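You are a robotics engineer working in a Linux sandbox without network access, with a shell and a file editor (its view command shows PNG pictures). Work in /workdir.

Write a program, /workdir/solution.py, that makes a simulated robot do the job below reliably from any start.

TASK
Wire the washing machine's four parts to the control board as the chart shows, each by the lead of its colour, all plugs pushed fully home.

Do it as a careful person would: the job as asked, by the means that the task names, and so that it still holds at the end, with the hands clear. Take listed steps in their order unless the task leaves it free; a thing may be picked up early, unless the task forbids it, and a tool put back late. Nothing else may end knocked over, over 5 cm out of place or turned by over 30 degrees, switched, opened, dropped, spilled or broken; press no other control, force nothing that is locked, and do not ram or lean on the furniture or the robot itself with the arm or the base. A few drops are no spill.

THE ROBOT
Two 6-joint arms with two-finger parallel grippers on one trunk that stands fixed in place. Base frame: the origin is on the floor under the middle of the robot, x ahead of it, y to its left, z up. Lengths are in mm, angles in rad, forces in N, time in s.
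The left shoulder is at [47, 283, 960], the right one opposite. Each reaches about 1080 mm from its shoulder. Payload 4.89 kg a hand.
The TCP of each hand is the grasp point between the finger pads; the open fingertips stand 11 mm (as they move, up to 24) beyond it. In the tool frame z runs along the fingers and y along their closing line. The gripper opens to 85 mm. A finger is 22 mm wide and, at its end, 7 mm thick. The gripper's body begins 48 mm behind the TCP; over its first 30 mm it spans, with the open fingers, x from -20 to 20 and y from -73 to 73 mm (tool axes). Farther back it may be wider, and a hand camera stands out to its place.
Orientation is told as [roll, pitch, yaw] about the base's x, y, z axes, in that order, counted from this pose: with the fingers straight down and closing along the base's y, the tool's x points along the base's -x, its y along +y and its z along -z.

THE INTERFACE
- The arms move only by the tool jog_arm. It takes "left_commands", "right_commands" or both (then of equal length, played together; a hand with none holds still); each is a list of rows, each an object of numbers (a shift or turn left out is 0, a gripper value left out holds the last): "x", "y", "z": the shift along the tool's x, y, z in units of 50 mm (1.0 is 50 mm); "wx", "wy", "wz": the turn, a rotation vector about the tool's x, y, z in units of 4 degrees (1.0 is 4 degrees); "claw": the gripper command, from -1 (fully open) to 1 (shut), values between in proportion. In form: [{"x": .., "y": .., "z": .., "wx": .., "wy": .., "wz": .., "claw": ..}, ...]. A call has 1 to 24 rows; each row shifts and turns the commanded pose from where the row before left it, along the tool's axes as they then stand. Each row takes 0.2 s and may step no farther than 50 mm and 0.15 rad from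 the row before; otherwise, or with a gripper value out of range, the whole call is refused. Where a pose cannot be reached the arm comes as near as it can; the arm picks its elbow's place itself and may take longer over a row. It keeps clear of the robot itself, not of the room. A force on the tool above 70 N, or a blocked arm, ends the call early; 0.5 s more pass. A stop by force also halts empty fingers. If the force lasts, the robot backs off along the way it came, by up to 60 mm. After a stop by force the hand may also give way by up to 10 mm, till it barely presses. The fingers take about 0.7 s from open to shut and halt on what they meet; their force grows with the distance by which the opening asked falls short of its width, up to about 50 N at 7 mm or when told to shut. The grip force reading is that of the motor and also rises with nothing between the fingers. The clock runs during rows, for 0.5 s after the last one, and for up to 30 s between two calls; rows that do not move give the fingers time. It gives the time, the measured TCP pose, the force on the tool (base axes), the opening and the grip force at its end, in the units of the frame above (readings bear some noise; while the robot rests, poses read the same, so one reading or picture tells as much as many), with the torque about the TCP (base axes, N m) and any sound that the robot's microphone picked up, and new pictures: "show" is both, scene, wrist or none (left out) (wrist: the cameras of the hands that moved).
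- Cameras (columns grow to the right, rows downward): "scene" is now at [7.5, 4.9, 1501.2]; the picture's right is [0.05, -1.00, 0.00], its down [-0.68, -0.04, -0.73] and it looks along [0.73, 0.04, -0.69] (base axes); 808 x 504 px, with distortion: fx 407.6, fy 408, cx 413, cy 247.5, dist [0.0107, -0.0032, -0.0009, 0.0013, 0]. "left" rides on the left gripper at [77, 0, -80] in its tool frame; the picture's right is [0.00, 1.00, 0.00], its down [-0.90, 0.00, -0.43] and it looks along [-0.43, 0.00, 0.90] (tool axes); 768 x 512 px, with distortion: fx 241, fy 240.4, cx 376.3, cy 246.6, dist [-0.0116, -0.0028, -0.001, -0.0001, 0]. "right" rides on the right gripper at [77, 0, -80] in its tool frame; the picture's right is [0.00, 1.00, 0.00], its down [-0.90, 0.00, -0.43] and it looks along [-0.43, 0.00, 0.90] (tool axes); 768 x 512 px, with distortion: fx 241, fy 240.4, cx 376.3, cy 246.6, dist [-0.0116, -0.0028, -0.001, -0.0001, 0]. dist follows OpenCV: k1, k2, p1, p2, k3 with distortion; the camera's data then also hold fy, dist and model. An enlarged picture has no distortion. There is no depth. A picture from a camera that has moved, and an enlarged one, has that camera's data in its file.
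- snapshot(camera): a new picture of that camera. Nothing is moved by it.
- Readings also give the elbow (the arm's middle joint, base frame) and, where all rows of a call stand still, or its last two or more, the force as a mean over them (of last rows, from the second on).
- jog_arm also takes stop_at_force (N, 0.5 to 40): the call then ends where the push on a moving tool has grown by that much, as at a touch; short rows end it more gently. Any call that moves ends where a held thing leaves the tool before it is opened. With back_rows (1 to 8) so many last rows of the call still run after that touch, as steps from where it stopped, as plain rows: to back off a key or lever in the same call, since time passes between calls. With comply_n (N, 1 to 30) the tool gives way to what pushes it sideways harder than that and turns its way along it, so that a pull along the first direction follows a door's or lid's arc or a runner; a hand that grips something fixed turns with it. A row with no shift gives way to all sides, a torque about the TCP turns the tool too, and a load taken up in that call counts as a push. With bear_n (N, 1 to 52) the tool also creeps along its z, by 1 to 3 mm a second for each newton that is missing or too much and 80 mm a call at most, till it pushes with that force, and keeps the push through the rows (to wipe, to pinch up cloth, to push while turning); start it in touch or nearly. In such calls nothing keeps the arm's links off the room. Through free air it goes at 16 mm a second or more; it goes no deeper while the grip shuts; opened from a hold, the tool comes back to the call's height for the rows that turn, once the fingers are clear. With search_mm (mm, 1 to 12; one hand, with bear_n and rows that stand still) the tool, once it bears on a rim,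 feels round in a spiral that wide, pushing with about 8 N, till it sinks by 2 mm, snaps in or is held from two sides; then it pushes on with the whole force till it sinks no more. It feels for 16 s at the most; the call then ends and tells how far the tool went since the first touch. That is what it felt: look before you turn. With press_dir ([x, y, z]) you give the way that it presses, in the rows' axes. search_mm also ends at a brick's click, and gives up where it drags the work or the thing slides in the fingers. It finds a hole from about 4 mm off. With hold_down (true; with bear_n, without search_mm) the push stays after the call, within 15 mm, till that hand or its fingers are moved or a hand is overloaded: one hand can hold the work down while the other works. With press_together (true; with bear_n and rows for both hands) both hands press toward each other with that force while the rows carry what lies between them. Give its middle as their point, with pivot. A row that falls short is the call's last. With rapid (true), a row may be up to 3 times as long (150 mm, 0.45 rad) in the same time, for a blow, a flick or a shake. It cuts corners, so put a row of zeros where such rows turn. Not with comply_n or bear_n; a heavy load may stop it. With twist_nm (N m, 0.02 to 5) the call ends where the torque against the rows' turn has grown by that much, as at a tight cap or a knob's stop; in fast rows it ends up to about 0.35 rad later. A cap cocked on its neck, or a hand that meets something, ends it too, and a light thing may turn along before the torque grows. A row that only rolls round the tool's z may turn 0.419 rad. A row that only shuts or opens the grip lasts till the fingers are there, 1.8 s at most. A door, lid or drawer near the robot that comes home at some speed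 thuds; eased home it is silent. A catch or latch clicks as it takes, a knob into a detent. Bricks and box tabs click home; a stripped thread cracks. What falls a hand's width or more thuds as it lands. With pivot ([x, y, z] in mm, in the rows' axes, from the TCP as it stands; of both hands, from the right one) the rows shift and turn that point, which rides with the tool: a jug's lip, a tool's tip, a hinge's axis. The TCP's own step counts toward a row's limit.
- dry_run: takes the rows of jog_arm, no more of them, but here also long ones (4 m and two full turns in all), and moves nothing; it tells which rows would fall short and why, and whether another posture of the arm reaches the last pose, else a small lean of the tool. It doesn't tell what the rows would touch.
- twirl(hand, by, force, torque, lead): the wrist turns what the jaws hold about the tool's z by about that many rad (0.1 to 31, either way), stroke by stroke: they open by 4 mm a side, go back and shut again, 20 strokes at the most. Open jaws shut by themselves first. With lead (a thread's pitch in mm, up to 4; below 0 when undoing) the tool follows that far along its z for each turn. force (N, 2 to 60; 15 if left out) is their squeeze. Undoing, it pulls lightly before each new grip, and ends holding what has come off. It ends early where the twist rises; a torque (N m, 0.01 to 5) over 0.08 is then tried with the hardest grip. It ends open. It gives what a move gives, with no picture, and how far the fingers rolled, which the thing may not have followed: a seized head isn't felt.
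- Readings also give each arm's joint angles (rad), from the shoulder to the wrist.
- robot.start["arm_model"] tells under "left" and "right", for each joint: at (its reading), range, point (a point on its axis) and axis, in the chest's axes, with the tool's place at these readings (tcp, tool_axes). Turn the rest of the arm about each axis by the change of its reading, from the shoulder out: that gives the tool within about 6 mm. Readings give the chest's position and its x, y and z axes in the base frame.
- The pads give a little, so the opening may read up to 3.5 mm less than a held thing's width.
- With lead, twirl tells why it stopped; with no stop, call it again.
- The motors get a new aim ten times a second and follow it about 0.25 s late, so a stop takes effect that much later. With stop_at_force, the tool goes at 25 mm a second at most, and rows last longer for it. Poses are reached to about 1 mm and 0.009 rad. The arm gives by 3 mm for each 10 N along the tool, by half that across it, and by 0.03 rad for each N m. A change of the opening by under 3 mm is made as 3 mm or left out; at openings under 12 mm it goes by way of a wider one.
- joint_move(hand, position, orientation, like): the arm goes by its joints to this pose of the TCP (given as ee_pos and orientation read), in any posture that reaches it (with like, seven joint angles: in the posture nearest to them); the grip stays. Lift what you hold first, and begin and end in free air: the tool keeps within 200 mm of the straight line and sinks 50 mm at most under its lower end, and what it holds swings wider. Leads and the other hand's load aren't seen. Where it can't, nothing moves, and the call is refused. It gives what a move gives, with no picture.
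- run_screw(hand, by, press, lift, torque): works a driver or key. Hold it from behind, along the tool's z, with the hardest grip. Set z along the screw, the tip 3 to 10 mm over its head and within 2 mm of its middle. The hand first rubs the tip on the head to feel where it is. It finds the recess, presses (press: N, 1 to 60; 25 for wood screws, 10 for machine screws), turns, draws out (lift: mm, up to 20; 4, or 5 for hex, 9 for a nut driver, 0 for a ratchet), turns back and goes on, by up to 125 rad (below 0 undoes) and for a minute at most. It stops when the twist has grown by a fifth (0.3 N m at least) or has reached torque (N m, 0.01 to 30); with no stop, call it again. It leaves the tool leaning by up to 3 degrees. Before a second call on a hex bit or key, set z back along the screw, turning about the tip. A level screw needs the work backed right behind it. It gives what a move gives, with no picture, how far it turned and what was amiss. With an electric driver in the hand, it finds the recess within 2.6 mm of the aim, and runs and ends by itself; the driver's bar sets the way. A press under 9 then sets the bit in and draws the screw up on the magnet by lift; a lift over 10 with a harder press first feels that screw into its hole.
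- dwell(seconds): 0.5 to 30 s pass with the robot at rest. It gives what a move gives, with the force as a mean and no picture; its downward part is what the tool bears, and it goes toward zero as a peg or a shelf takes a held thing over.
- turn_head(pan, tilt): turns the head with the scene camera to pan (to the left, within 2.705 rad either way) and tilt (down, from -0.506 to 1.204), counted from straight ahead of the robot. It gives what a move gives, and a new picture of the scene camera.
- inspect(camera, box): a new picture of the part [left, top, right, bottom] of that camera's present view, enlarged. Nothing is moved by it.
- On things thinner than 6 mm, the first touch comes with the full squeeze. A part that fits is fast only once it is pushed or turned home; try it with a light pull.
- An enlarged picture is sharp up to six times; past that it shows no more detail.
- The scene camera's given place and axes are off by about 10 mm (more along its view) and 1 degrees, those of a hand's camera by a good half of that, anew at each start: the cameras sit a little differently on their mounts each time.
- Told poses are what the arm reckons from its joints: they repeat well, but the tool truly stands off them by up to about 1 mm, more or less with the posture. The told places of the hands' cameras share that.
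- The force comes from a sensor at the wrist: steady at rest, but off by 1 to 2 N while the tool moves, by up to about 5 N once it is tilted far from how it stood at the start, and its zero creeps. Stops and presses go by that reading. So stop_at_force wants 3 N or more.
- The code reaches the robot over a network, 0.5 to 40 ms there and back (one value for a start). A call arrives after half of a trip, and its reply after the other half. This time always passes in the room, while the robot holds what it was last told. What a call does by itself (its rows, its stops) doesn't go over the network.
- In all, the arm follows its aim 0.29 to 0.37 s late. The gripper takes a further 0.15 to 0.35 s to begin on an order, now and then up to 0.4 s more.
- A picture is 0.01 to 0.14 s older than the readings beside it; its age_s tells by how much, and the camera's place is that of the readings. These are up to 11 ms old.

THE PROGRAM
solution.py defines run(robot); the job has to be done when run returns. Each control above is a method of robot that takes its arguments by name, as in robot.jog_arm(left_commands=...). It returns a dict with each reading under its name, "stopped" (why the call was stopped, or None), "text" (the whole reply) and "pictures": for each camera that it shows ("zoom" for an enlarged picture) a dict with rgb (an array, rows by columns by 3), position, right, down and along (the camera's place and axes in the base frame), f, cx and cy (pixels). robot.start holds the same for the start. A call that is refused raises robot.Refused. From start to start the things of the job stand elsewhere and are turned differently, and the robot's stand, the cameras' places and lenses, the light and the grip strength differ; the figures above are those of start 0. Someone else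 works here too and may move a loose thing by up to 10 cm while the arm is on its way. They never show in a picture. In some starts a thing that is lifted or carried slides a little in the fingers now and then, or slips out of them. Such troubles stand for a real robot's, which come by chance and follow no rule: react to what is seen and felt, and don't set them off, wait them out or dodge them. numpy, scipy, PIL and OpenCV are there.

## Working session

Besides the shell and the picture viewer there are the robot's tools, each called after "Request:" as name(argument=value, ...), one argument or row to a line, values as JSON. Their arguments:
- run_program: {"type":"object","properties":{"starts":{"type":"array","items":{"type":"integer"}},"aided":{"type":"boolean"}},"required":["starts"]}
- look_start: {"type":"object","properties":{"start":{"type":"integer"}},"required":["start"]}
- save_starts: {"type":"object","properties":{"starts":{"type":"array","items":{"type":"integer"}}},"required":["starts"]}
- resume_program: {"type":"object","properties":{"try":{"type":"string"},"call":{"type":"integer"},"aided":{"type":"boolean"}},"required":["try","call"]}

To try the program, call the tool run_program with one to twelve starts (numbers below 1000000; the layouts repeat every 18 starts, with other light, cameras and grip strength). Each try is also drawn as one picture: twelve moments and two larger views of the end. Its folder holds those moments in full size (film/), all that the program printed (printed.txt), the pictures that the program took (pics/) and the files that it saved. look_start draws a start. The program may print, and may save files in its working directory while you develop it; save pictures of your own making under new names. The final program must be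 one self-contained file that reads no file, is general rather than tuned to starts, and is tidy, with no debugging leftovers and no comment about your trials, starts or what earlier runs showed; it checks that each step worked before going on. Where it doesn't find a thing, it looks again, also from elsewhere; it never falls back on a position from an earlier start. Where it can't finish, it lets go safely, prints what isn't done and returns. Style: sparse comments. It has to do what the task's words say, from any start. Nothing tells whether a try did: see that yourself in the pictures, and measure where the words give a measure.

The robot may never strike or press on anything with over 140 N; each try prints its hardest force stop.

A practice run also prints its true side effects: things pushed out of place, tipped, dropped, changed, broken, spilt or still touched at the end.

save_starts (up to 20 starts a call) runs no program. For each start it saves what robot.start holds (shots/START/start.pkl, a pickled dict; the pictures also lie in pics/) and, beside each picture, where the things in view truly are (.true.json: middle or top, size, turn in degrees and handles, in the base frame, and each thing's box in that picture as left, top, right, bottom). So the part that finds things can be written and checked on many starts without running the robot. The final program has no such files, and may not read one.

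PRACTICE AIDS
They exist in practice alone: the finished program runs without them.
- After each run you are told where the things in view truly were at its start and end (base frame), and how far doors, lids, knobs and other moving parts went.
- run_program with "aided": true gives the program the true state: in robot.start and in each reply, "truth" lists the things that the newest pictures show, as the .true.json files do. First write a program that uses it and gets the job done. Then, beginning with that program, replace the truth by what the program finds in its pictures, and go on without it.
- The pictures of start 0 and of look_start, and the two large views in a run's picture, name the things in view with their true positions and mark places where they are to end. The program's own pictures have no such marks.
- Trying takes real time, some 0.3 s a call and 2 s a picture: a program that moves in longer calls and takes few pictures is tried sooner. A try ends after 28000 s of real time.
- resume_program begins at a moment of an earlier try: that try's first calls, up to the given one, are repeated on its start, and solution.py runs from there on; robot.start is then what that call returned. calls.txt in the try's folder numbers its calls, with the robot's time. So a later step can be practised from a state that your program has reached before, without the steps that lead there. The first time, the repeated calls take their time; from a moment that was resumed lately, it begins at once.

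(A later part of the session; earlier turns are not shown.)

```bash
cd /workdir && cat src/e_plan.py src/f_look.py
```

```text
def rolled(degrees):
    return Pose(np.zeros(3), plug_axes(0, 0, degrees * DEG))


def stance_of(plug):
    """The plug's axes, turned so that the fingers close along y and come from z, and its width between them."""
    nose = plug.R[:, 0]
    upright = abs(nose[2]) > 0.75
    roll = max((0, 90, 180, 270), key=lambda roll: (plug @ rolled(roll)).R[:, 2] @ (-X if upright else Z))
    stance = plug @ rolled(roll)
    if not upright:
        # The closing fingers turn a plug straight by this much.
        stance = stance @ rolled(np.clip(angle_about(nose, stance.R[:, 2], Z) / DEG, -22, 22))
    return stance, 2 * BODY[2 if roll % 180 else 1]


class Grasp:
    """A way to take a plug, with the hand leaning over its cable; `grip` is the plug in the tool's axes."""

    def __init__(self, arm, stance, width, lean, rise, flipped=False):
        way = -1 if flipped else 1
        R = tool_axes(math.pi * flipped, way * lean * DEG)
        # The fingertip's rear corner dips beside the body; its front corner leaves room for a cable under it.
        corner = np.array([BODY[0] - 6 - 2 * FINGER_HALF_WIDTH * math.cos(lean * DEG), 0, rise + width / 2 - BODY[1] - BODY[2]])
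        tool = Pose(corner + R @ [way * FINGER_HALF_WIDTH, 0, -FINGER_TIP], R)
        self.arm, self.width, self.opening = arm, width, width + 12
        self.kind = (arm.name, lean, flipped)
        self.pose, self.grip = stance @ tool, tool.inverse() @ rolled(0 if width > BODY[1] + BODY[2] else 90)
        self.away = Z if abs(stance.R[2, 0]) < 0.5 else -self.pose.R[:, 2]


def holding_spheres(grip):
    width = 2 * (BODY @ abs(grip.R[1]))
    return np.vstack([hand_spheres(width), np.r_[grip.p, 7], np.r_[grip.at(X * 20), 4]])


def seat_pose(socket, way):
    """A plug that is home in the socket, one way round or the other."""
    wide = socket.R[:, 0] * way
    return Pose(socket.p + Z * BODY[0], np.column_stack([-Z, wide, np.cross(-Z, wide)]))


def reach_cost(spare):
    return max(0.0, 1 - spare / 50) ** 2


def lane_points(start, lane, end, count):
    """Evenly spaced places (u, v) that lead over to a lane, along it and from there to the end."""
    corners = np.array([start[:2], (lane, 0.7 * start[1] + 0.3 * end[1]), (lane, end[1]), end[:2]])
    lengths = np.r_[0, np.cumsum(np.linalg.norm(np.diff(corners, axis=0), axis=1) + 1e-6)]
    count = max(count, math.ceil(lengths[-1] / 18))
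    return np.column_stack([np.interp(np.arange(1, count + 1) / count * lengths[-1], lengths, c) for c in corners.T])


def within(points, centre, radius):
    offsets = points - centre
    return centre + offsets * np.minimum(1, radius / (np.linalg.norm(offsets, axis=-1, keepdims=True) + 1e-6))


def trail(points, tail, last_reach):
    """The track of a lead's far plug as the near one passes the points, and by how much the lead is shoved."""
    track, shove, slack = [tail], 0.0, max(LEAD_LENGTH - 20 - np.linalg.norm(points[0] - tail), 0)
    for point, reach in zip(points, np.linspace(LEAD_LENGTH, last_reach, len(points))):
        shove = max(shove, reach - slack - np.linalg.norm(track[-1] - point))
        track.append(within(track[-1], point, reach))
    return np.array(track), shove


# `goal` is a socket's index or a pose on the table, `way` the tool's poses from the grasp to just short of it.
Move = collections.namedtuple("Move", "cost grasp goal way")
NO_MOVE = Move(math.inf, None, None, None)
Crossing = collections.namedtuple("Crossing", "upper lower place")


def cheapest(*moves):
    return min(moves, key=lambda move: move.cost)


class Planner(Cell):
    """Chooses grasps and ways. The leads are springy, so they are pulled, never shoved or twisted if it can be helped."""

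    def __init__(self, robot):
        super().__init__(robot)
        self.wiring, self.leads, self.other_leads, self.other_plugs, self.crossings = {}, {}, {}, {}, []
        self.on_panel, self.prospects = {}, {}
        self.setbacks = collections.Counter()

    def anchor(self, colour):
        """The socket that holds one end of the lead, or None."""
        return next((k for k in self.wiring[colour] if k in self.plugged), None)

    def free_sockets(self, colour):
        return [k for k in self.wiring[colour] if k not in self.plugged]

    def covered(self, colour):
        return any(crossing.lower == colour for crossing in self.crossings)

    def outward(self, socket):
        """The way along the row from the lead's other socket to this one; the hand leans that way."""
        partner = next(sum(pair) - socket for pair in self.wiring.values() if socket in pair)
        return np.sign(SOCKET_ROW[socket] - SOCKET_ROW[partner])

    def leans_inward(self, pose, socket):
        return pose.R[:, 2] @ self.panel.R[:, 1] * self.outward(socket) > 0.2

    def hindrance(self, colour):
        """How much the lead, once wired, is in the way of the knuckles and the camera at the other free sockets."""
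        own, total = SOCKET_ROW[list(self.wiring[colour])], 0
        for k in set(range(len(SOCKET_ROW))) - set(self.plugged) - set(self.wiring[colour]):
            knuckle, camera = SOCKET_ROW[k] + self.outward(k) * np.array([60, 140])
            total += (own.min() < knuckle < own.max()) + 2 * (abs(own - camera).min() < 25)
        return total

    def place(self, pose):
        return self.panel.local(pose.p)[:2]

    def lying(self, place, yaw):
        return self.panel @ Pose([*place, BODY[2] - SOCKET_OVER_TABLE], plug_axes(yaw, 0, 0))

    def dragged(self, plug, along, place, now_along):
        """How a plug comes to lie at another place; it keeps its side up and its angle to the lead's chord."""
        if abs(plug.R[2, 0]) > 0.75:
            return self.lying(place, now_along)
        bend = np.clip(wrap(bearing(self.panel.R.T @ plug.R[:, 0]) - along), -50 * DEG, 50 * DEG)
        flat = self.lying(place, now_along + bend)
        return flat if abs(plug.R[2, 2]) > abs(plug.R[2, 1]) else flat.shifted(Z * (BODY[1] - BODY[2])) @ rolled(90)

    def sprung(self, anchor, angle):
        """How the free plug comes to lie when its lead points that way from the socket."""
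        place = (Y * SOCKET_ROW[anchor] + level(angle) * LEAD_SPAN)[:2]
        return self.lying(place, angle + math.copysign(12 * DEG, angle))

    def crowding(self, colour, plug):
        """0 where the fingers' places beside the plug are free, 1 where a cable lies there, more for a plug."""
        spots = self.panel.local(plug.at([[x, 0, 0] for x in (-12, 0)]))[:, :2]
        cable, body = (others[colour].query(spots)[0].min() for others in (self.other_leads, self.other_plugs))
        return float(np.clip((34 - cable) / 12, 0, 1) + 4 * np.clip((38 - body) / 10, 0, 1))

    def place_cost(self, colour, plug):
        u, v = self.place(plug)
        on_panel = np.clip(min(u - PANEL_FRONT + 45, PANEL_END + 45 - abs(v)) / 12, 0, 3)
        return self.crowding(colour, plug) + on_panel + max(0, self.table_edge + 65 - u) / 12

    def trail_cost(self, colour, track, shove):
        """A plug that is dragged along pushes other leads about, and hooks those that its own lead crosses."""
        steps = np.linalg.norm(np.diff(track, axis=0), axis=1)
        brushed = steps @ (self.other_leads[colour].query(track[1:])[0] < 12)
        hooks = any(colour in crossing[:2] and steps.sum() > np.linalg.norm(crossing.place - track[0]) for crossing in self.crossings)
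        return min(brushed / 150, 0.8) + 1.5 * hooks + max(0, shove - 35) / 20

    def grasps(self, colour, plug, leans, flips=(False,)):
        """Grasps that an arm can make, each with its cost; the first lean is the best."""
        found, rise = [], 5.5 if self.crowding(colour, plug) > 0.3 else 2.5
        stance, width = stance_of(plug)
        for arm, lean, flipped in itertools.product(self.arms, leans, flips):
            for higher in (0, 3, 6):
                grasp = Grasp(arm, stance, width, lean, rise + higher, flipped)
                spare = min(self.spare_reach(arm, grasp.pose.shifted(grasp.away * up), hand_spheres(grasp.opening), 0.5)
                            for up in (0, 70))
                if spare > 8:
                    found.append((reach_cost(spare) + abs(lean - leans[0]) / 30 + higher / 6 + self.setbacks[colour, grasp.kind], grasp))
                if spare > 8 or rise + higher > 8 or arm.linkage.solve(grasp.pose)[1] < 8:
                    break
        return found

    def front_grasps(self, socket, gap):
        """Grasps on a plug that stands in its socket, the best first; from the front the hand keeps clear of the arches."""
        options = self.grasps(self.plugged[socket], seat_pose(self.socket(socket), 1).shifted(Z * gap), (35, 45, 28, 55))
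        return [grasp for _, grasp in sorted(options, key=lambda option: option[0] - option[1].arm.side * option[1].pose.p[1] / 500)]

    def at_gate(self, home):
        return home.shifted(self.panel.R[:, 0] * GATE + Z * (CARRY_HEIGHT - SOCKET_OVER_TABLE - BODY[0]))

    def homes(self, colour, arm, grip, target):
        """The tool's poses, with their costs, for a plug held like this that is home in the target socket."""
        twisted = 0.8 + self.hindrance(colour)
        for way in (1, -1):
            pose = seat_pose(self.socket(target), way) @ grip.inverse()
            spare = min(self.spare_reach(arm, p, hand_spheres(30), 0.3) for p in (pose, pose.shifted(-35 * pose.R[:, 2])))
            if spare > 4:
                yield reach_cost(spare) + twisted * self.leans_inward(pose, target), pose

    def insertions(self, colour, plug, target):
        """Cost, grasp and home pose for each way to put the plug straight into the target socket."""
        grasps = self.grasps(colour, plug, (58, 64, 52, 46, 40, 34))
        grasps += [(cost + 2.5, grasp) for cost, grasp in self.grasps(colour, plug, (36, 42, 30), (True,))]
        return sorted(((cost + extra + (spin_between(grasp.pose.R, home.R) / 2) ** 2, grasp, home) for cost, grasp in grasps
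                       for extra, home in self.homes(colour, grasp.arm, grasp.grip, target)), key=lambda option: option[0])

    def prospect(self, colour, anchor, angle):
        """The cost of the lead's second plug if the lead comes to point that way from its first socket."""
        total = 3.0 * (angle * self.outward(anchor) > 0)
        for step in (math.floor(angle / (5 * DEG)), math.ceil(angle / (5 * DEG))):
            if (anchor, step) not in self.prospects:
                options = self.insertions(colour, self.sprung(anchor, step * 5 * DEG), sum(self.wiring[colour]) - anchor)
                self.prospects[anchor, step] = min([option[0] for option in options] + [8.0])
            total += self.prospects[anchor, step] / 2
        return total + self.place_cost(colour, self.sprung(anchor, angle))

    def best_lane(self, colour, plug, tail, target):
        """Cost and lane for pulling a lead to the target socket, by where that leaves its other plug."""
        if tail is None:
            return 0.0, GATE
        found, socket = [], np.array([0, SOCKET_ROW[target]])
        for lane in np.arange(GATE, self.table_edge + 35, -24):
            track, shove = trail(lane_points(self.place(plug), lane, socket, 16), self.place(tail), LEAD_SPAN)
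            cost = self.trail_cost(colour, track, shove)
            found.append((cost + (self.prospect(colour, target, bearing(track[-1] - socket)) if cost < 5 else 8), lane))
        return min(found)

    def wirings(self, colour, plug, tail, limit):
        """Cost, grasp, target, home pose and lane for each way to plug this end in that costs less than the limit."""
        found = []
        for target in self.free_sockets(colour):
            cost, lane = self.best_lane(colour, plug, tail, target)
            cost += self.crowding(colour, plug)
            if cost < limit:
                found += [(cost + extra + 4 * (tail is not None and self.leans_inward(home, target)), grasp, target, home, lane)
                          for extra, grasp, home in self.insertions(colour, plug, target)]
        return sorted((option for option in found if option[0] < limit), key=lambda option: option[0])

    def lifted(self, start, grip):
        """Corners of the tool's way that takes the held plug up and away from the panel."""
        u, v, z = self.panel.local((start @ grip).p)
        forward = min(GATE - u, 0) if u < PANEL_FRONT or abs(v) < PANEL_END else 0
        up = start.shifted(Z * max(CARRY_HEIGHT - SOCKET_OVER_TABLE - z, 0))
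        away = up.shifted(self.panel.R[:, 0] * forward)
        return [start, away] if u < PANEL_FRONT else [start, up, away]

    def carry_way(self, colour, arm, start, grip, lane, goal):
        """Tool poses that take a held plug up, along the lane and over the goal, or None."""
        lift = through(self.lifted(start, grip), 12.0)
        turns = len(line(Pose(goal.p, start.R), goal, 1.0))
        points = lane_points(self.place(lift[-1] @ grip), lane, self.place(goal @ grip), turns)
        if self.anchor(colour) is not None:
            points = within(points, np.array([0, SOCKET_ROW[self.anchor(colour)]]), LEAD_SPAN + 2)
        heights = np.linspace((lift[-1] @ grip).p[2], self.table + CARRY_HEIGHT, len(points)) - self.panel.p[2]
        axes = [pose.R for pose in line(Pose(np.zeros(3), start.R), Pose(X * (len(points) - 1e-6), goal.R), 1.0)]
        poses = lift + [Pose(self.panel.at([*point, z]) - R @ grip.p, R) for point, z, R in zip(points, heights, axes)]
        return poses if self.passable(arm, [start] + poses, holding_spheres(grip), 1) else None

    def hoist_way(self, colour, arm, start, grip, lane, goal):
        """Tool poses that lift a lead off the panel till it hangs free and lay it out straight, or None."""
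        def outstretched(R, tilt):
            return turned(-self.panel.R[:, 1] * max(tilt - math.asin(R[:, 2] @ self.panel.R[:, 0]), 0)) @ R

        corners, nose = self.lifted(start, grip), (goal @ grip).R[:, 0]
        foot = goal.p - nose * HOIST_HEIGHT
        rising = foot + (corners[-1].p - foot) * [0.7, 0.7, 0] + Z * 0.7 * HOIST_HEIGHT
        for tilt in np.array([0, 25, 50]) * DEG:
            up = [Pose(place, outstretched(start.R, tilt)) for place in (rising, foot + Z * HOIST_HEIGHT)]
            down = [Pose(foot + HOIST_HEIGHT * (Z * math.cos(a) + nose * math.sin(a)), outstretched(goal.R, tilt * math.cos(a)))
                    for a in np.linspace(0, 80 * DEG, 5)]
            poses = through(corners + up + down, 25.0)
            if self.passable(arm, [start] + poses, holding_spheres(grip), 1):
                return poses
        return None

    def resting_places(self, colour, plug, tail):
        """Cost and pose of the places on the table from which the lead's wiring can go on, the best first."""
        anchor, found = self.anchor(colour), []
        if anchor is not None:
            side = np.sign(SOCKET_ROW[self.free_sockets(colour)[0]] - SOCKET_ROW[anchor])
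            for angle in side * np.arange(107.5, 140, 5) * DEG:
                cost = self.prospect(colour, anchor, angle) + self.setbacks[colour, round(angle, 2)]
                found.append((cost, self.lying(self.place(self.sprung(anchor, angle)), angle)))
            return sorted(found, key=lambda option: option[0])
        start, end, states = self.place(plug), self.place(tail), []
        for place in itertools.product(np.arange(-100, self.table_edge + 55, -30), span(480, 40.0)):
            track, shove = trail(lane_points(start, place[0], place, 4), end, LEAD_LENGTH)
            before, after = bearing(start - end), bearing(place - track[-1])
            rest = self.dragged(plug, before, place, after)
            trailed = tail if np.linalg.norm(track[-1] - end) < 30 else self.dragged(tail, before + math.pi, track[-1], after + math.pi)
            cost = self.trail_cost(colour, track, shove) + self.place_cost(colour, rest) + np.linalg.norm(place - start) / 800
            states.append((cost + 2 - 2 * math.cos(after - before), rest, trailed))
        limit = 16.0
        for cost, rest, trailed in sorted(states, key=lambda state: state[0]):
            options = [option for ends in ((rest, trailed), (trailed, rest)) if cost < limit
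                       for option in self.wirings(colour, *ends, limit - cost)[:1]]
            if options:
                found.append((cost + min(option[0] for option in options), rest))
                limit = min(limit, found[-1][0] + 0.3)
        return sorted(found, key=lambda option: option[0])

    def set_down(self, colour, arm, start, grip, rest, find_way):
        """The tool's pose that lays the held plug at `rest`, and the way there; or None."""
        for roll in (0, 180, 90, 270):
            plug = rest @ rolled(roll)
            pose = plug.shifted(Z * (self.table + BODY @ abs(plug.R[2]) + 1 - plug.p[2])) @ grip.inverse()
            if pose.R[2, 2] < -0.3 and abs(pose.R[2, 1]) < 0.2 and self.spare_reach(arm, pose, hand_spheres(32), -1) > 8:
                way = find_way(colour, arm, start, grip, self.place(rest)[0], pose)
                if way:
                    return pose, way
        return None

    def direct_move(self, colour, plug, tail):
        for cost, grasp, target, home, lane in self.wirings(colour, plug, tail, 16.0):
            way = self.carry_way(colour, grasp.arm, grasp.pose, grasp.grip, lane, self.at_gate(home))
            if way:
                return Move(cost, grasp, target, way)
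        return NO_MOVE

    def shifting_move(self, colour, plug, places, find_way):
        """The best way to lay the plug down at one of the places."""
        grasps = self.grasps(colour, plug, (15, 0, 35, 55), (False, True))
        for (cost, grasp), (extra, rest) in sorted(itertools.product(grasps, places), key=lambda pair: pair[0][0] + pair[1][0]):
            landing = self.set_down(colour, grasp.arm, grasp.pose, grasp.grip, rest, find_way)
            if landing:
                return Move(self.crowding(colour, plug) + cost + extra, grasp, *landing)
        return NO_MOVE

    def laid_out_places(self, colour, plug):
        """Cost and pose of the places for a plug whose lead has been hoisted off the panel."""
        found, foot = [], self.on_panel.get(colour, self.place(plug)[1])
        for lane, way in itertools.product((-115, -155), (1, -1)):
            rest = self.lying((lane, foot + way * HOIST_HEIGHT), way * 90 * DEG)
            lead = np.linspace((lane, foot), self.place(rest), 30)
            found.append((self.place_cost(colour, rest) + (self.other_leads[colour].query(lead)[0] < 20).mean()
                          + max(0, abs(lead[-1, 1]) - 440) / 40 - rest.R[:, 0] @ plug.R[:, 0] / 2, rest))
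        return [option for option in found if option[0] < 8]

    def uncrossed_places(self, colour, plug):
        """Cost and pose of the places that swing this end of the lead off another lead that it lies on."""
        own = [(np.linalg.norm(crossing.place - self.place(plug)), crossing.upper) for crossing in self.crossings if colour in crossing[:2]]
        if not own or min(own)[1] != colour or min(own)[0] > 240:
            return []
        length = max(min(own)[0] + 70, 180)
        distances = np.linalg.norm(self.leads[colour] - self.place(plug), axis=1)
        pivot = self.leads[colour][np.argmin(abs(distances - length))]
        end = np.vstack([self.leads[colour][distances < length - 40], self.place(plug)]) - pivot
        found = []
        for swing in span(40 * DEG, 4 * DEG):
            swung = pivot + end @ turned(Z * swing)[:2, :2].T
            rest = self.lying(swung[-1], bearing(self.panel.R.T @ plug.R[:, 0]) + swing)
            apart = self.other_leads[colour].query(swung)[0]
            if apart.min() > 5:
                found.append((self.place_cost(colour, rest) + max(0, 1 - apart.min() / 20) + abs(swing), rest))
        return found

    def best_move(self, colour, plug, tail):
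        """A lead that lies under another waits if it can, since it would take the other along onto the board."""
        if tail is not None and colour in self.on_panel:
            return self.shifting_move(colour, plug, self.laid_out_places(colour, plug), self.hoist_way)
        move = self.direct_move(colour, plug, tail)
        if move.cost > 1.8:
            shift = self.shifting_move(colour, plug, self.resting_places(colour, plug, tail), self.carry_way)
            move = cheapest(move, shift._replace(cost=shift.cost + 1.3 + 0.5 * self.setbacks[colour, "shifted"] ** 2))
        return move._replace(cost=move.cost + 1.5 * self.hindrance(colour) + 12 * self.covered(colour))

    def uncrossing_move(self, colour, plug):
        move = self.shifting_move(colour, plug, self.uncrossed_places(colour, plug), self.carry_way)
        return move._replace(cost=move.cost + 3 * self.setbacks[colour, "uncrossed"])


class Spotter(Planner):
    """Finds the plugs: on the table, in the fingers and in their sockets."""

    def __init__(self, robot):
        super().__init__(robot)
        self.fixtures, self.eyes = {}, []

    def rough_pose(self, view, point, colour):
        """A plug's likely pose from one far picture: in its socket, over the table's edge, on the panel or on the table."""
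        for k in self.wiring[colour]:
            seat = seat_pose(self.socket(k), 1).shifted(Z * 3)
            if np.linalg.norm(along_sight(view, point, Z, seat.p) - seat.p) < 16:
                return None if k in self.plugged else seat
        u, v, _ = self.panel.local(point)
        if u < self.table_edge - 15:
            slope = self.panel @ Pose([self.table_edge, 0, BODY[2] - SOCKET_OVER_TABLE], plug_axes(math.pi, -0.9, 0))
            return Pose(along_sight(view, point, slope.R[:, 2], slope.p), slope.R)
        if u > PANEL_FRONT + 10 and abs(v) < PANEL_END + 5:
            point = along_sight(view, point, Z, self.panel.p + Z * (BODY[2] - SOCKET_OVER_PANEL))
        guesses = [Pose(point, plug_axes(yaw * DEG, 0, 0)) for yaw in range(0, 360, 20)]
        plug = fit_plug([Silhouette(view, point, colour, 40.0, 0.4)], guesses, [30, 30, 1, 0.01, 0.01, 1])[0][0]
        behind = grid(np.arange(-45, -24, 1.0), span(14, 1.0))
        return max((plug, Pose(plug.p, turned(Z * math.pi) @ plug.R)), key=lambda pose: colour_mask(view.sample(pose.at(behind)), colour).sum())

    def from_above(self, arm, shift):
        self.fly(arm, self.within_reach(arm, self.panel @ Pose([shift - 100, arm.side * 220, 300], tool_axes(math.pi, 10 * DEG))))
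        view = self.snapshot(arm.name)
        self.park(arm)
        return view

    def look_over_table(self, shift=None):
        """Rough poses of the loose plugs by colour, from the head or, with a shift, from the hands; notes where the leads lie."""
        for arm in self.arms:
            self.park(arm)
        halves = [self.zoom("scene", [self.panel.at([u, arm.side * v, -40]) for u in (-300, 100) for v in (-20, 620)], 20)
                  if shift is None else self.from_above(arm, shift) for arm in self.arms[::-1]]
        flat = grid(np.arange(-400, 170, 1.0), span(680, 1.0)) + Z * (BODY[2] - SOCKET_OVER_TABLE)
        places, left = self.panel.at(flat), flat[..., 1] > 0
        image = np.where(left[..., None], halves[1].sample(places), halves[0].sample(places))
        over_panel = (flat[..., 0] > PANEL_FRONT + 3) & (abs(flat[..., 1]) < PANEL_END + 25)
        among_sockets = (abs(flat[..., 0] - 50) < 60) & (abs(flat[..., 1]) < PANEL_END - 20)
        plugs, masks = {}, {}
        for colour in COLOURS:
            mask = cv2.morphologyEx(colour_mask(image, colour), cv2.MORPH_CLOSE, disc(1))
            masks[colour] = mask & ~over_panel
            if shift is None:
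                mask &= 1 - self.fixtures.setdefault(colour, cv2.dilate(mask & over_panel, disc(3)) & (abs(flat[..., 1]) < PANEL_END))
                strewn = flat[(cv2.morphologyEx(mask, cv2.MORPH_OPEN, disc(1)) & among_sockets) > 0]
                self.on_panel.pop(colour, None)
                if len(strewn) > 250:
                    self.on_panel[colour] = strewn[:, 1].mean()
            else:
                mask = masks[colour]
            count, _, stats, middles = cv2.connectedComponentsWithStats(cv2.erode(mask, disc(5), borderValue=0))
            found = [np.rint(middles[k]).astype(int) for k in np.argsort(-stats[:, cv2.CC_STAT_AREA])
                     if k > 0 and 15 < stats[k, cv2.CC_STAT_AREA] < 900]
            poses = [self.rough_pose(halves[int(left[i, j])], places[i, j], colour) for j, i in found[:4]]
            plugs[colour] = [pose for pose in poses if pose is not None]
        self.eyes = [view.pose.p for view in halves]
        self.leads = {colour: flat[::2, ::2][mask[::2, ::2] > 0][:, :2] for colour, mask in masks.items()}
        self.crossings = [Crossing(upper, lower, flat[pixel][:2]) for upper, lower, pixel in find_crossings(masks)
                          if self.free_sockets(upper) and self.free_sockets(lower)]
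        for colour in COLOURS:
            others, nowhere = [c for c in COLOURS if c != colour], [[1e4, 1e4]]
            self.other_leads[colour] = cKDTree(np.vstack([self.leads[c] for c in others] + nowhere))
            self.other_plugs[colour] = cKDTree([self.place(plug @ Pose(X * x, np.eye(3)))
                                                for c in others for plug in plugs[c] for x in (0, 15)] + nowhere)
        return plugs

    def viewpoints(self, arm, point):
        """Poses from which the hand's camera looks at the point from several sides."""
        for u, v, tilt in ((-45, 130, 0), (-45, -130, 0), (-140, 0, -20), (40, 0, 15), (-120, 110, -15), (-120, -110, -15)):
            axes = self.panel.R @ tool_axes(math.pi, tilt * DEG)
            eye = np.r_[(point + self.panel.R @ [u, arm.side * v, 0])[:2], 0]
            place = np.r_[(eye - axes @ self.brackets[arm.name].p)[:2], self.cruise]
            yield self.within_reach(arm, Pose(place, axes))

    def look_closely(self, near, colour):
        """The plug's pose from several pictures by the nearer hand, or None."""
        def plausible(place):
            off_sight = min(np.linalg.norm(np.cross(place - near, unit(near - eye))) for eye in self.eyes)
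            return (off_sight < 25 and np.linalg.norm(place - near) < 120 and self.clearance(place[None], 0) > 0.5
                    and all(np.linalg.norm(place - self.holes[k] - Z * BODY[0]) > 15 for k in self.plugged))

        arm, views = max(self.arms, key=lambda a: a.side * near[1]), []
        self.use(arm)
        for pose in self.viewpoints(arm, near):
            if self.route(arm, pose) is not None:
                self.fly(arm, pose)
                views.append(self.zoom(arm.name, near, 55))
                if len(views) > 2:
                    plug, share = locate_plug(views[-3:], near, colour, self.table, plausible)
                    if plug is None or share > max(0.74 - 0.08 * len(views), 0.36):
                        return plug
        return None

    def look_again(self, arm, plug):
        """The plug's pose as the hand's camera sees it just before the grasp, or None if it is gone."""
        guesses = [plug.shifted([dx, dy, 0]) for dx in span(6, 1.2) for dy in span(6, 1.2)]
        plug, share = fit_plug([Edges(self.zoom(arm.name, plug.p, 38), plug.p)], guesses, [5, 5, 0.1, 0.005, 0.005, 0.1])[0]
        return plug if share > 0.48 else None

    def measure_grip(self, arm, grip):
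        """The held plug's pose in the tool's axes, or None; it may have slid or tipped since `grip` was taken."""
        held = arm.pose @ grip
        view, closing = self.zoom(arm.name, held.p, 30), arm.pose.R[:, 1]
        across = unit(np.cross(closing, held.p - view.pose.p))
        pinched = (EDGE_PARTS == "body") & (abs(np.cross(FACE_A, FACE_B) @ grip.R[1]) < 0.5)
        pads = Pose(Z * 20, np.eye(3))
        guesses = [(arm.pose @ Pose(pads.p, turned(Y * tip * DEG)) @ pads.inverse() @ grip).shifted(across * slide)
                   for slide in span(10, 1) for tip in span(28, 4)]
        fits = fit_plug([Edges(view, held.p)], guesses, [10, 1, 0.6, 0.005, 0.2, 0.05],
                        np.column_stack([across, closing, np.cross(across, closing)]), 1.0 - pinched)
        plug, share = max(fits, key=lambda fit: fit[1] - 0.2 * abs(angle_about(closing, held.R[:, 0], fit[0].R[:, 0])))
        return arm.pose.inverse() @ plug if share > 0.45 else None

    def gap_under(self, view, target):
        """How far a plug stands proud of the socket, or None if none is made out there."""
        seat = seat_pose(self.socket(target), 1)
        plug, share = fit_plug([Edges(view, seat.p)], [seat.shifted(Z * gap) for gap in range(12)],
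                               [0.5, 0.5, 10, 0.01, 0.01, 0.02], trust=1.0 * (EDGE_PARTS != "nose"))[0]
        return plug.p[2] - seat.p[2] if share > 0.3 else None

    def gap_at(self, target):
        """Looks from the front how far the socket's plug stands proud; None if there is none of its colour."""
        middle = self.holes[target] + Z * BODY[0]
        arm = max(self.arms, key=lambda a: a.side * middle[1])
        self.use(arm)
        for aside in (0, 45, -45):
            pose = Pose(middle + self.panel.R @ [-85, aside, 35], self.panel.R @ tool_axes(math.pi, -35 * DEG))
            if self.route(arm, pose) is not None:
                self.fly(arm, pose)
                view = self.zoom(arm.name, middle, 30)
                gap = self.gap_under(view, target)
                face = middle + Z * (gap or 0) + (grid(span(7, 1), span(5, 1))[..., ::-1] - X * BODY[1]) @ self.panel.R.T
                if gap is not None and colour_mask(view.sample(face), self.plugged[target]).mean() > 0.4:
                    return gap
        return None
```

```bash
cd /workdir && cat src/g_job.py; cat dev/debug.py
```

```text
class Handler(Spotter):
    """Picks the plugs up, carries them to their sockets and pushes them home."""

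    def __init__(self, robot):
        super().__init__(robot)
        self.misses, self.doubtful = [], set()

    def note(self, socket, colour):
        """Keeps track of which sockets hold a plug; once all do, all are looked at."""
        self.plugged[socket] = colour
        self.plugged = {k: c for k, c in self.plugged.items() if c is not None}
        self.prospects.clear()
        if len(self.plugged) == len(SOCKET_ROW):
            self.doubtful.update(self.plugged)

    def close_on(self, grasp, pose, colour):
        """Takes the open hand the last bit of the way and shuts it; returns the plug's pose in the tool's axes."""
        arm = grasp.arm
        arm.follow(line(arm.aim, pose.shifted(grasp.away * 20), 8.0))
        arm.follow(line(arm.aim, pose, 3.0), stop_at_force=7)
        if np.linalg.norm(arm.pose.p - pose.p) > 3 or abs(arm.shut() - grasp.width) > 1.4:
            width = arm.opening
            self.let_go(arm, grasp.opening, grasp.away * 45)
            raise Trouble(f"no clean grip on the {colour} plug (opening {width:.0f} mm)")
        arm.heard_snap = False
        grip = arm.pose.inverse() @ pose @ grasp.grip
        return Pose(grip.p * [1, 0, 1], grasp.grip.R)

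    def approach(self, grasp):
        self.use(grasp.arm)
        grasp.arm.open_to(grasp.opening)
        self.fly(grasp.arm, grasp.pose.shifted(grasp.away * 70), grasp.pose.shifted(grasp.away * 32))

    def pick(self, grasp, plug, colour):
        self.approach(grasp)
        seen = self.look_again(grasp.arm, plug)
        if seen is None:
            self.misses.append(plug.p)
            raise Trouble(f"the {colour} plug isn't where it was")
        return self.close_on(grasp, seen @ plug.inverse() @ grasp.pose, colour)

    def let_go(self, arm, opening, away):
        arm.open_to(opening)
        arm.travel(line(arm.aim, arm.aim.shifted(away), 10.0))

    def carry(self, arm, poses):
        went = arm.travel(poses, stop_at_force=18)
        if not arm.holds_plug:
            raise Trouble("the plug has slipped out of the fingers")
        if not went:
            raise Trouble(f"the {arm.name} arm was stopped: {arm.reply['stopped']}")

    def lay_down(self, arm, pose, way):
        self.carry(arm, way + line(way[-1], pose.shifted(Z * 16), 12.0))
        arm.follow(line(arm.aim, pose, 3.0), stop_at_force=6)
        self.let_go(arm, arm.opening + 12, Z * 50)

    def put_back(self, arm, grip, colour, tail):
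        """Lays a plug that couldn't go in on the table in front of the panel."""
        held = arm.aim @ grip
        fallback = [(0, self.lying((-120, self.place(held)[1]), yaw * DEG)) for yaw in range(0, 360, 30)]
        for _, rest in self.resting_places(colour, held, tail) + fallback:
            landing = self.set_down(colour, arm, arm.aim, grip, rest, self.carry_way)
            if landing:
                return self.lay_down(arm, *landing)

    def enter(self, arm, grip, socket):
        """Comes in low from the front and lowers the nose into the hole, feeling for it if need be."""
        def nose():
            return socket.local((arm.pose @ grip).at(NOSE_TIP * X))

        home = max((seat_pose(socket, way) @ grip.inverse() for way in (1, -1)), key=lambda pose: np.trace(pose.R.T @ arm.aim.R))
        if self.spare_reach(arm, home, hand_spheres(30), -1.5) < 1:
            return False
        gate, over = self.at_gate(home), home.shifted(Z * (NOSE_LENGTH + 4))
        arm.follow(line(arm.aim, over.shifted(socket.R[:, 0] * (GATE + 20)), 8.0))
        if arm.follow(line(arm.aim, over, 5.0), stop_at_force=12):
            arm.follow(line(arm.aim, home.shifted(Z * (NOSE_LENGTH - 11)), 1.5), stop_at_force=12)
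            if nose()[2] > -4.4 and arm.holds_plug:
                arm.press_down(20, 3, search_mm=5)
            if nose()[2] < -4.4 and np.linalg.norm(nose()[:2]) < 7 and arm.holds_plug:
                return True
        up = arm.aim.shifted(Z * max(gate.p[2] - arm.aim.p[2], 0))
        self.carry(arm, line(arm.aim, up, 5.0) + line(up, gate, 10.0))
        return False

    def way_out(self, arm, start, front):
        """Corners of a way toward the robot that sinks as soon as there is room, and goes up only at its end."""
        corners, spheres = [start], hand_spheres(arm.opening)
        while self.place(corners[-1])[0] > front:
            lower = corners[-1].shifted(self.panel.R @ [-3, 0, -10])
            roomy = self.spare_reach(arm, lower, spheres, 8) > 2 and self.spare_reach(arm, lower.shifted(-Z * 20), spheres, 0.1) > 2
            corners.append(lower if roomy else corners[-1].shifted(self.panel.R[:, 0] * -10))
        return corners + [corners[-1].shifted(Z * (self.table + 170 - corners[-1].p[2]))]

    def withdraw(self, arm):
        """Takes the empty hand out from the sockets; straight up, a knuckle would hook the leads that arch over it."""
        for rise, force, front in ((0, 6, -135), (24, 6, -175), (-12, 7, -175), (24, 9, -210), (20, 14, -210), (20, 20, -210)):
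            step = arm.aim.shifted(Z * rise * (self.place(arm.aim)[0] > PANEL_FRONT))
            poses = through([arm.aim] + self.way_out(arm, step, front), 15.0)
            if self.passable(arm, [arm.aim] + poses, hand_spheres(arm.opening), -3):
                if arm.travel(poses, stop_at_force=force):
                    return
                self.doubtful.update(self.plugged if force > 7 else ())

    def leave_plug(self, arm, socket):
        """Lets go of a seated plug, draws the fingers past its side and takes the hand out."""
        start, outward = arm.aim, unit(-arm.aim.R[:, 2] * [1, 1, 0])
        lower, upper = fingertip_corners(start) - socket.p
        clear = start.shifted(outward * (BODY[2] + 3 - upper @ outward) + Z * max(20 - lower[2], 0))
        arm.open_to(27)
        arm.travel(through([start] + [clear.shifted(self.panel.R[:, 0] * u) for u in (-2, -30)], 5.0), stop_at_force=8)
        self.withdraw(arm)

    def press_on_back(self, arm, socket):
        """Pushes with the fingertips on the plug's back, astride its sleeve, so that nothing can slide."""
        above = arm.aim.shifted(socket.p + Z * (2 * BODY[0] + NOSE_LENGTH) - fingertip_corners(arm.aim)[0])
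        arm.open_to(24)
        if arm.travel(line(arm.aim, above, 4.0), stop_at_force=12):
            arm.open_to(8)
            arm.press_down(36, 8)
            if not arm.heard_snap:
                arm.press_down(52)
            arm.press_down(2, 3)

    def push_home(self, arm, target):
        """Pushes straight down, harder each time, till the plug snaps; then lets go and draws back to the front."""
        for force in (30, 38):
            arm.press_down(force)
            if arm.heard_snap or arm.reply["stopped"]:
                break
        arm.press_down(2, 3)
        if not arm.heard_snap:
            self.press_on_back(arm, self.socket(target))
        if not arm.heard_snap:
            self.doubtful.add(target)
        self.leave_plug(arm, self.socket(target))

    def plug_in(self, move, grip, colour, tail):
        arm = move.grasp.arm
        self.carry(arm, move.way)
        for _ in range(2):
            measured = self.measure_grip(arm, grip)
            if measured is not None and self.enter(arm, measured, self.socket(move.goal)):
                self.note(move.goal, colour)
                return self.push_home(arm, move.goal)
        self.put_back(arm, grip, colour, tail)
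        raise Trouble(f"the {colour} plug hasn't found its socket")

    def press_again(self, socket, gap):
        self.setbacks[socket] += 1
        self.doubtful.add(socket)
        for grasp in self.front_grasps(socket, gap)[:1]:
            self.approach(grasp)
            self.close_on(grasp, grasp.pose, self.plugged[socket])
            self.push_home(grasp.arm, socket)

    def unplug(self, colour):
        """Frees a lead whose loose plug can't be got at: pulls its other plug out and hoists the lead by that."""
        socket = self.anchor(colour)
        self.doubtful.add(socket)
        places = sorted(self.laid_out_places(colour, seat_pose(self.socket(socket), 1)), key=lambda option: option[0])
        for (_, rest), grasp in itertools.product(places, self.front_grasps(socket, 0)):
            arm, out = grasp.arm, grasp.pose.shifted(Z * 52)
            landing = self.set_down(colour, arm, out, grasp.grip, rest, self.hoist_way)
            if landing:
                self.approach(grasp)
                self.close_on(grasp, grasp.pose, colour)
                if not arm.travel(line(arm.aim, out, 3.0)) or not arm.holds_plug:
                    raise Trouble(f"the {colour} plug doesn't come out")
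                self.note(socket, None)
                return self.lay_down(arm, *landing)
        raise Trouble(f"the {colour} lead can't be freed")

    def stand_clear(self):
        """Sets down whatever a hand holds and takes both hands away."""
        for arm in self.arms:
            try:
                if arm.opening < 22:
                    if arm.holds_plug:
                        arm.travel(line(arm.aim, arm.aim.shifted(Z * (self.table + 30 - arm.aim.p[2])), 10.0), stop_at_force=6)
                    arm.open_to(30)
                if self.wiring and self.place(arm.aim)[0] > PANEL_FRONT and arm.aim.p[2] < self.table + 150:
                    self.withdraw(arm)
                self.park(arm)
            except (Trouble, self.robot.Refused) as trouble:
                print(trouble)


class Wirer(Handler):
    """Decides what to do next till every plug is seen to be home."""

    def __init__(self, robot):
        super().__init__(robot)
        self.in_hand = None

    def prepare(self):
        for arm in self.arms:
            self.park(arm)
        self.find_panel()
        labels = self.survey()
        self.align_scene_camera()
        self.find_table_edge()
        self.wiring = self.read_wiring(labels)

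    def missed(self, spot):
        return sum(np.linalg.norm(spot.p - place) < 25 for place in self.misses)

    def ends(self, colour, spots):
        """Each loose plug of the lead that is worth a try, with its other loose plug or with None."""
        def tail(spot):
            unseen = spot @ Pose(-X * LEAD_LENGTH, turned(Z * math.pi))
            return next((s for s in spots if s is not spot), unseen) if self.anchor(colour) is None else None

        return [(colour, spot, tail(spot)) for spot in spots if self.missed(spot) < 2]

    def standing_in(self, plug, colour):
        """The free socket of its own that the plug stands in, or None."""
        return next((k for k in self.free_sockets(colour) if plug.R[2, 0] < -0.85 and np.linalg.norm(plug.p - self.holes[k]) < 25), None)

    def choose_move(self, colour, plug, tail):
        """The best move for this end, and whether it only takes the lead off another."""
        move = self.best_move(colour, plug, tail)
        if tail is None or colour in self.on_panel or (colour == self.in_hand and not self.covered(colour)):
            return move, False
        swing = self.uncrossing_move(colour, plug)
        return cheapest(move, swing), swing.cost < move.cost

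    def urgency(self, colour, spot, tail):
        """The lower, the sooner this end is gone for."""
        doubt = 5 * self.missed(spot) + self.setbacks[colour] / 2
        if self.standing_in(spot, colour) is not None:
            return doubt - 1
        return doubt + min(self.choose_move(colour, spot, tail)[0].cost, 40)

    def next_end(self):
        """The end to go for. A lead that has fallen on the panel comes first, and one that is begun is finished."""
        left = [colour for colour in COLOURS if self.free_sockets(colour)]
        for shift in (None, 0, 110, -80):
            spots = self.look_over_table(shift)
            patient = [c for c in left if self.setbacks[c] < 6]
            strewn = [c for c in patient if c in self.on_panel and self.anchor(c) is None and self.ends(c, spots[c])]
            begun = [c for c in patient if (self.anchor(c) is not None or c == self.in_hand) and not self.covered(c)]
            ends = [end for colour in strewn or begun or left for end in self.ends(colour, spots[colour])]
            if ends:
                return ends[0] if len(ends) == 1 else min(ends, key=lambda end: self.urgency(*end))
            stuck = [c for c in begun or left if self.anchor(c) is not None]
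            if stuck and shift is not None:
                return stuck[0], None, None
        self.in_hand = None
        self.misses.clear()
        self.setbacks["lost"] += 1
        raise Trouble("no loose plug is in sight")

    def attempt(self, colour, spot, tail):
        """One go at a loose plug: into its socket if it can, else to a better place."""
        socket = self.standing_in(spot, colour)
        if socket is not None:
            self.misses.append(spot.p)
            self.doubtful.add(socket)
            return self.note(socket, colour)
        plug = self.look_closely(spot.p, colour)
        if plug is None:
            self.misses.append(spot.p)
            raise Trouble(f"the {colour} plug can't be made out")
        move, uncrossing = self.choose_move(colour, plug, tail)
        if move.grasp is None:
            self.misses += [spot.p] * 2
            raise Trouble(f"the {colour} plug can't be reached")
        self.setbacks[colour, move.grasp.kind] += 0.6
        grip = self.pick(move.grasp, plug, colour)
        self.in_hand = None if uncrossing or (tail is not None and colour in self.on_panel) else colour
        if isinstance(move.goal, Pose):
            self.setbacks[colour, "uncrossed" if uncrossing else "shifted"] += 1
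            self.lay_down(move.grasp.arm, move.goal, move.way)
        else:
            self.plug_in(move, grip, colour, tail)
        self.setbacks[colour, move.grasp.kind] -= 0.6

    def check_plugs(self):
        """Looks at the doubtful plugs and presses those again that stand higher than the rest."""
        gaps = {k: self.gap_at(k) for k in sorted(self.doubtful) if k in self.plugged}
        usual = np.median([min(gap, 0.8) for gap in gaps.values() if gap is not None] + [0.4])
        proud = {k: gap for k, gap in gaps.items() if gap is not None and gap > usual + (0.75 if self.setbacks[k] < 2 else 1.5)}
        self.doubtful = set(proud)
        for k in [k for k, gap in gaps.items() if gap is None]:
            print(f"the {self.plugged[k]} plug isn't in its socket")
            self.note(k, None)
        for k, gap in proud.items():
            self.press_again(k, gap)

    def advance(self):
        if not self.wiring:
            self.prepare()
        elif self.doubtful:
            self.check_plugs()
        else:
            colour, spot, tail = self.next_end()
            self.setbacks[colour] += 1
            if spot is None:
                self.unplug(colour)
                self.misses.clear()
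            else:
                self.attempt(colour, spot, tail)
                self.setbacks[colour] -= 1

    def undone(self):
        return [c for c in COLOURS if not self.wiring or self.free_sockets(c) or self.doubtful & set(self.wiring[c])]

    def wire(self):
        for _ in range(50):
            if not self.undone() or self.setbacks["lost"] > 2:
                break
            try:
                self.advance()
            except (Trouble, self.robot.Refused) as trouble:
                print(trouble)
                self.stand_clear()
        self.stand_clear()
        print(f"not wired: {', '.join(self.undone())}" if self.undone() else "all four leads are wired")


def run(robot):
    Wirer(robot).wire()


# ---- debug hooks
np.set_printoptions(precision=1, suppress=True, linewidth=200)
import functools, time as _time, pickle as _pk
_W = [None]
_F = open('trace.txt', 'w')
def _pl(v):
    c = _W[0]; e = Rotation.from_matrix(c.panel.R.T @ v.R).as_euler('xyz') / DEG; p = c.panel.local(v.p)
    return f"({p[0]:.0f},{p[1]:.0f},{p[2] + 47:.0f}|{e[2]:.0f},{-e[1]:.0f},{e[0]:.0f})"
def _f(v):
    if isinstance(v, Pose): return _pl(v)
    if isinstance(v, Move): return f"Move({v.cost:.1f} {_f(v.grasp)} {_f(v.goal @ v.grasp.grip if isinstance(v.goal, Pose) else v.goal)})"
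    if isinstance(v, Grasp): return f"{v.arm.name[0]}{v.kind[1]}{'f' if v.kind[2] else ''}w{v.width:.0f}"
    if isinstance(v, Arm): return v.name
    if isinstance(v, View): return 'view'
    if isinstance(v, (tuple, list)): return '(' + ', '.join(_f(x) for x in v[:6]) + ')'
    if isinstance(v, float): return f'{v:.2f}'
    return str(v)
def _out(*a): print(*a, file=_F, flush=True)
_print = print
def print(*a, **k):
    _print(*a, **k)
    if not k: _print('PRINT', *a, file=_F, flush=True)
class _Spy:
    def __init__(s, r): s.r, s.start, s.n, s.truth, s.clock, s.Refused = r, r.start, 0, None, 0, r.Refused
    def __getattr__(s, k):
        f = getattr(s.r, k)
        def g(**kw):
            r = f(**kw); s.n += 1; s.clock = r.get('clock', s.clock)
            if r.get('truth'): s.truth = r['truth']
            ex = [l for l in r['text'].split('\n') if l.startswith(('heard', 'stopped', 'the '))]
            if k == 'jog_arm':
                h = 'left' if 'left_commands' in kw else 'right'
                if ex or r['stopped'] or kw.get('bear_n', 0) > 2:
                    _out(f'      [{s.n}]', kw.get('bear_n', ''), np.array(r[h + '_ee_pos']), 'F', np.array(r[h + '_wrist_force']), 'o', r[h + '_opening'], ' / '.join(e[:90] for e in ex))
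            return r
        return g
def _log(*a): _out(f'[{_W[0].robot.n} {_W[0].robot.clock:.0f}s]', *a)
def _trace(cls, name, args=True, after=None):
    f = getattr(cls, name)
    def g(self, *a, **k):
        try: r = f(self, *a, **k)
        except Trouble as t:
            _log(name, 'TROUBLE', t); raise
        _log(name, _f(a) if args else '', '->', _f(r) if after is None else after(self, a, r))
        return r
    setattr(cls, name, g)
_fit = fit_plug; _shares = []
def fit_plug(*a, **k):
    r = _fit(*a, **k); _shares.append(r[0]); return r
def _truth(self, p):
    t = [t for t in self.robot.truth or [] if 'plug' in t['name']]
    if not t or p is None: return ''
    t = min(t, key=lambda t: np.linalg.norm(t['centre'] - p.p))
    return f"err {p.at(3 * X) - t['centre']} true {t['yaw']} {t['tilt']} {t['foot_top_z']}"
def _g(g): return 'None' if g is None else f"{g.p} {math.atan2(g.R[0, 0], g.R[2, 0]) / DEG:.1f}"
def _vd(v):
    d = dict(v.__dict__); d['told'] = (v.told.p, v.told.R); d['pose'] = (v.pose.p, v.pose.R)
    d['rgb'] = cv2.imencode('.png', v.rgb)[1].tobytes(); return d
def _save(kind, **d):
    c = _W[0]; d['truth'] = c.robot.truth; d['call'] = c.robot.n
    d.update(panel=(c.panel.p, c.panel.R), holes=c.holes, plugged=dict(c.plugged), edge=c.table_edge)
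    _pk.dump(d, open(f'rec_{c.robot.n:03d}_{kind}.pkl', 'wb'))
_Z = []
_zoom = Cell.zoom
def _zoom2(self, *a):
    _Z.append(_zoom(self, *a)); del _Z[:-3]; return _Z[-1]
Cell.zoom = _zoom2
def _over(s, a, r):
    if not a or a[0] is None: _save('over', views=[_vd(v) for v in _Z[-2:]])
    return ' '.join(c[0] + ':' + ''.join(_f(p) for p in ps) for c, ps in r.items() if ps) + ' X ' + ' '.join(f'{a[0]}/{b[0]}{p}' for a, b, p in s.crossings) + f' P {[(c[0], round(v)) for c, v in s.on_panel.items() if s.free_sockets(c)]}'
def _again(s, a, r):
    _save('again', view=_vd(_Z[-1]), plug=(a[1].p, a[1].R))
    return f"{_shares[-1][0].p - a[1].p} {_shares[-1][1]:.2f} {_truth(s, r)}"
def _held(s, a, r):
    _save('held', view=_vd(_Z[-1]), tool=(a[0].pose.p, a[0].pose.R), grip=(a[1].p, a[1].R), arm=a[0].name)
    return f"{_g(a[1])} => {_g(r)} {_shares[-1][1]:.2f} open {a[0].opening} {_truth(s, r and a[0].pose @ r)}"
def _gap(s, a, r):
    _save('gap', view=_vd(a[0]), target=a[1])
    return f"{a[1]} {_f(r)} {_shares[-1][1]:.2f}"
_lp = locate_plug
def locate_plug(views, near, colour, table, taken):
    r = _lp(views, near, colour, table, taken); _log('locate', _f(r), _truth(_W[0], r[0]))
    _save('loose', views=[_vd(v) for v in views], near=near, colour=colour, table=table, out=r[0] and (r[0].p, r[0].R)); return r
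_trace(Spotter, 'look_over_table', False, _over)
_trace(Spotter, 'look_again', False, _again)
_trace(Spotter, 'measure_grip', False, _held)
_trace(Spotter, 'gap_under', False, _gap)
_trace(Wirer, 'press_again')
_trace(Wirer, 'unplug')
_trace(Wirer, 'close_on', False, lambda s, a, r: f"{_f(a[0])} open {a[0].arm.opening} F {a[0].arm.reply[a[0].arm.name + '_finger_force']} dgrip {r.p - a[0].grip.p}")
_trace(Wirer, 'enter', False, lambda s, a, r: f"{r} tip {a[2].local((a[0].pose @ a[1]).at(NOSE_TIP * X))} spare {a[0].linkage.solve(a[0].pose)[1]:.0f}")
_trace(Wirer, 'push_home', False, lambda s, a, r: f"{a[1]} snap {a[0].heard_snap}")
_trace(Wirer, 'press_on_back', False, lambda s, a, r: f"corner {a[1].local(fingertip_corners(a[0].pose)[0])} open {a[0].opening}")
_trace(Wirer, 'lay_down', False, lambda s, a, r: '')
_trace(Wirer, 'put_back', False, lambda s, a, r: '')
_trace(Cell, 'survey', False, lambda s, a, r: f"{s.panel.p}")
_att = Wirer.attempt
def _attempt(self, *a, **k):
    _log('ATTEMPT', _f(a))
    bm = self.choose_move
    def best(*b):
        m = bm(*b); _log(_f(m[0]._replace(cost=m[0].cost))[:-1] + (' UNCROSS' if m[1] else ' HOIST' if b[2] is not None and b[0] in self.on_panel else '') + ')'); return m
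    self.choose_move = best
    try: return _att(self, *a, **k)
    finally: del self.choose_move
Wirer.attempt = _attempt
_init = Wirer.__init__
def _init2(self, robot):
    _init(self, _Spy(robot)); _W[0] = self
Wirer.__init__ = _init2
```

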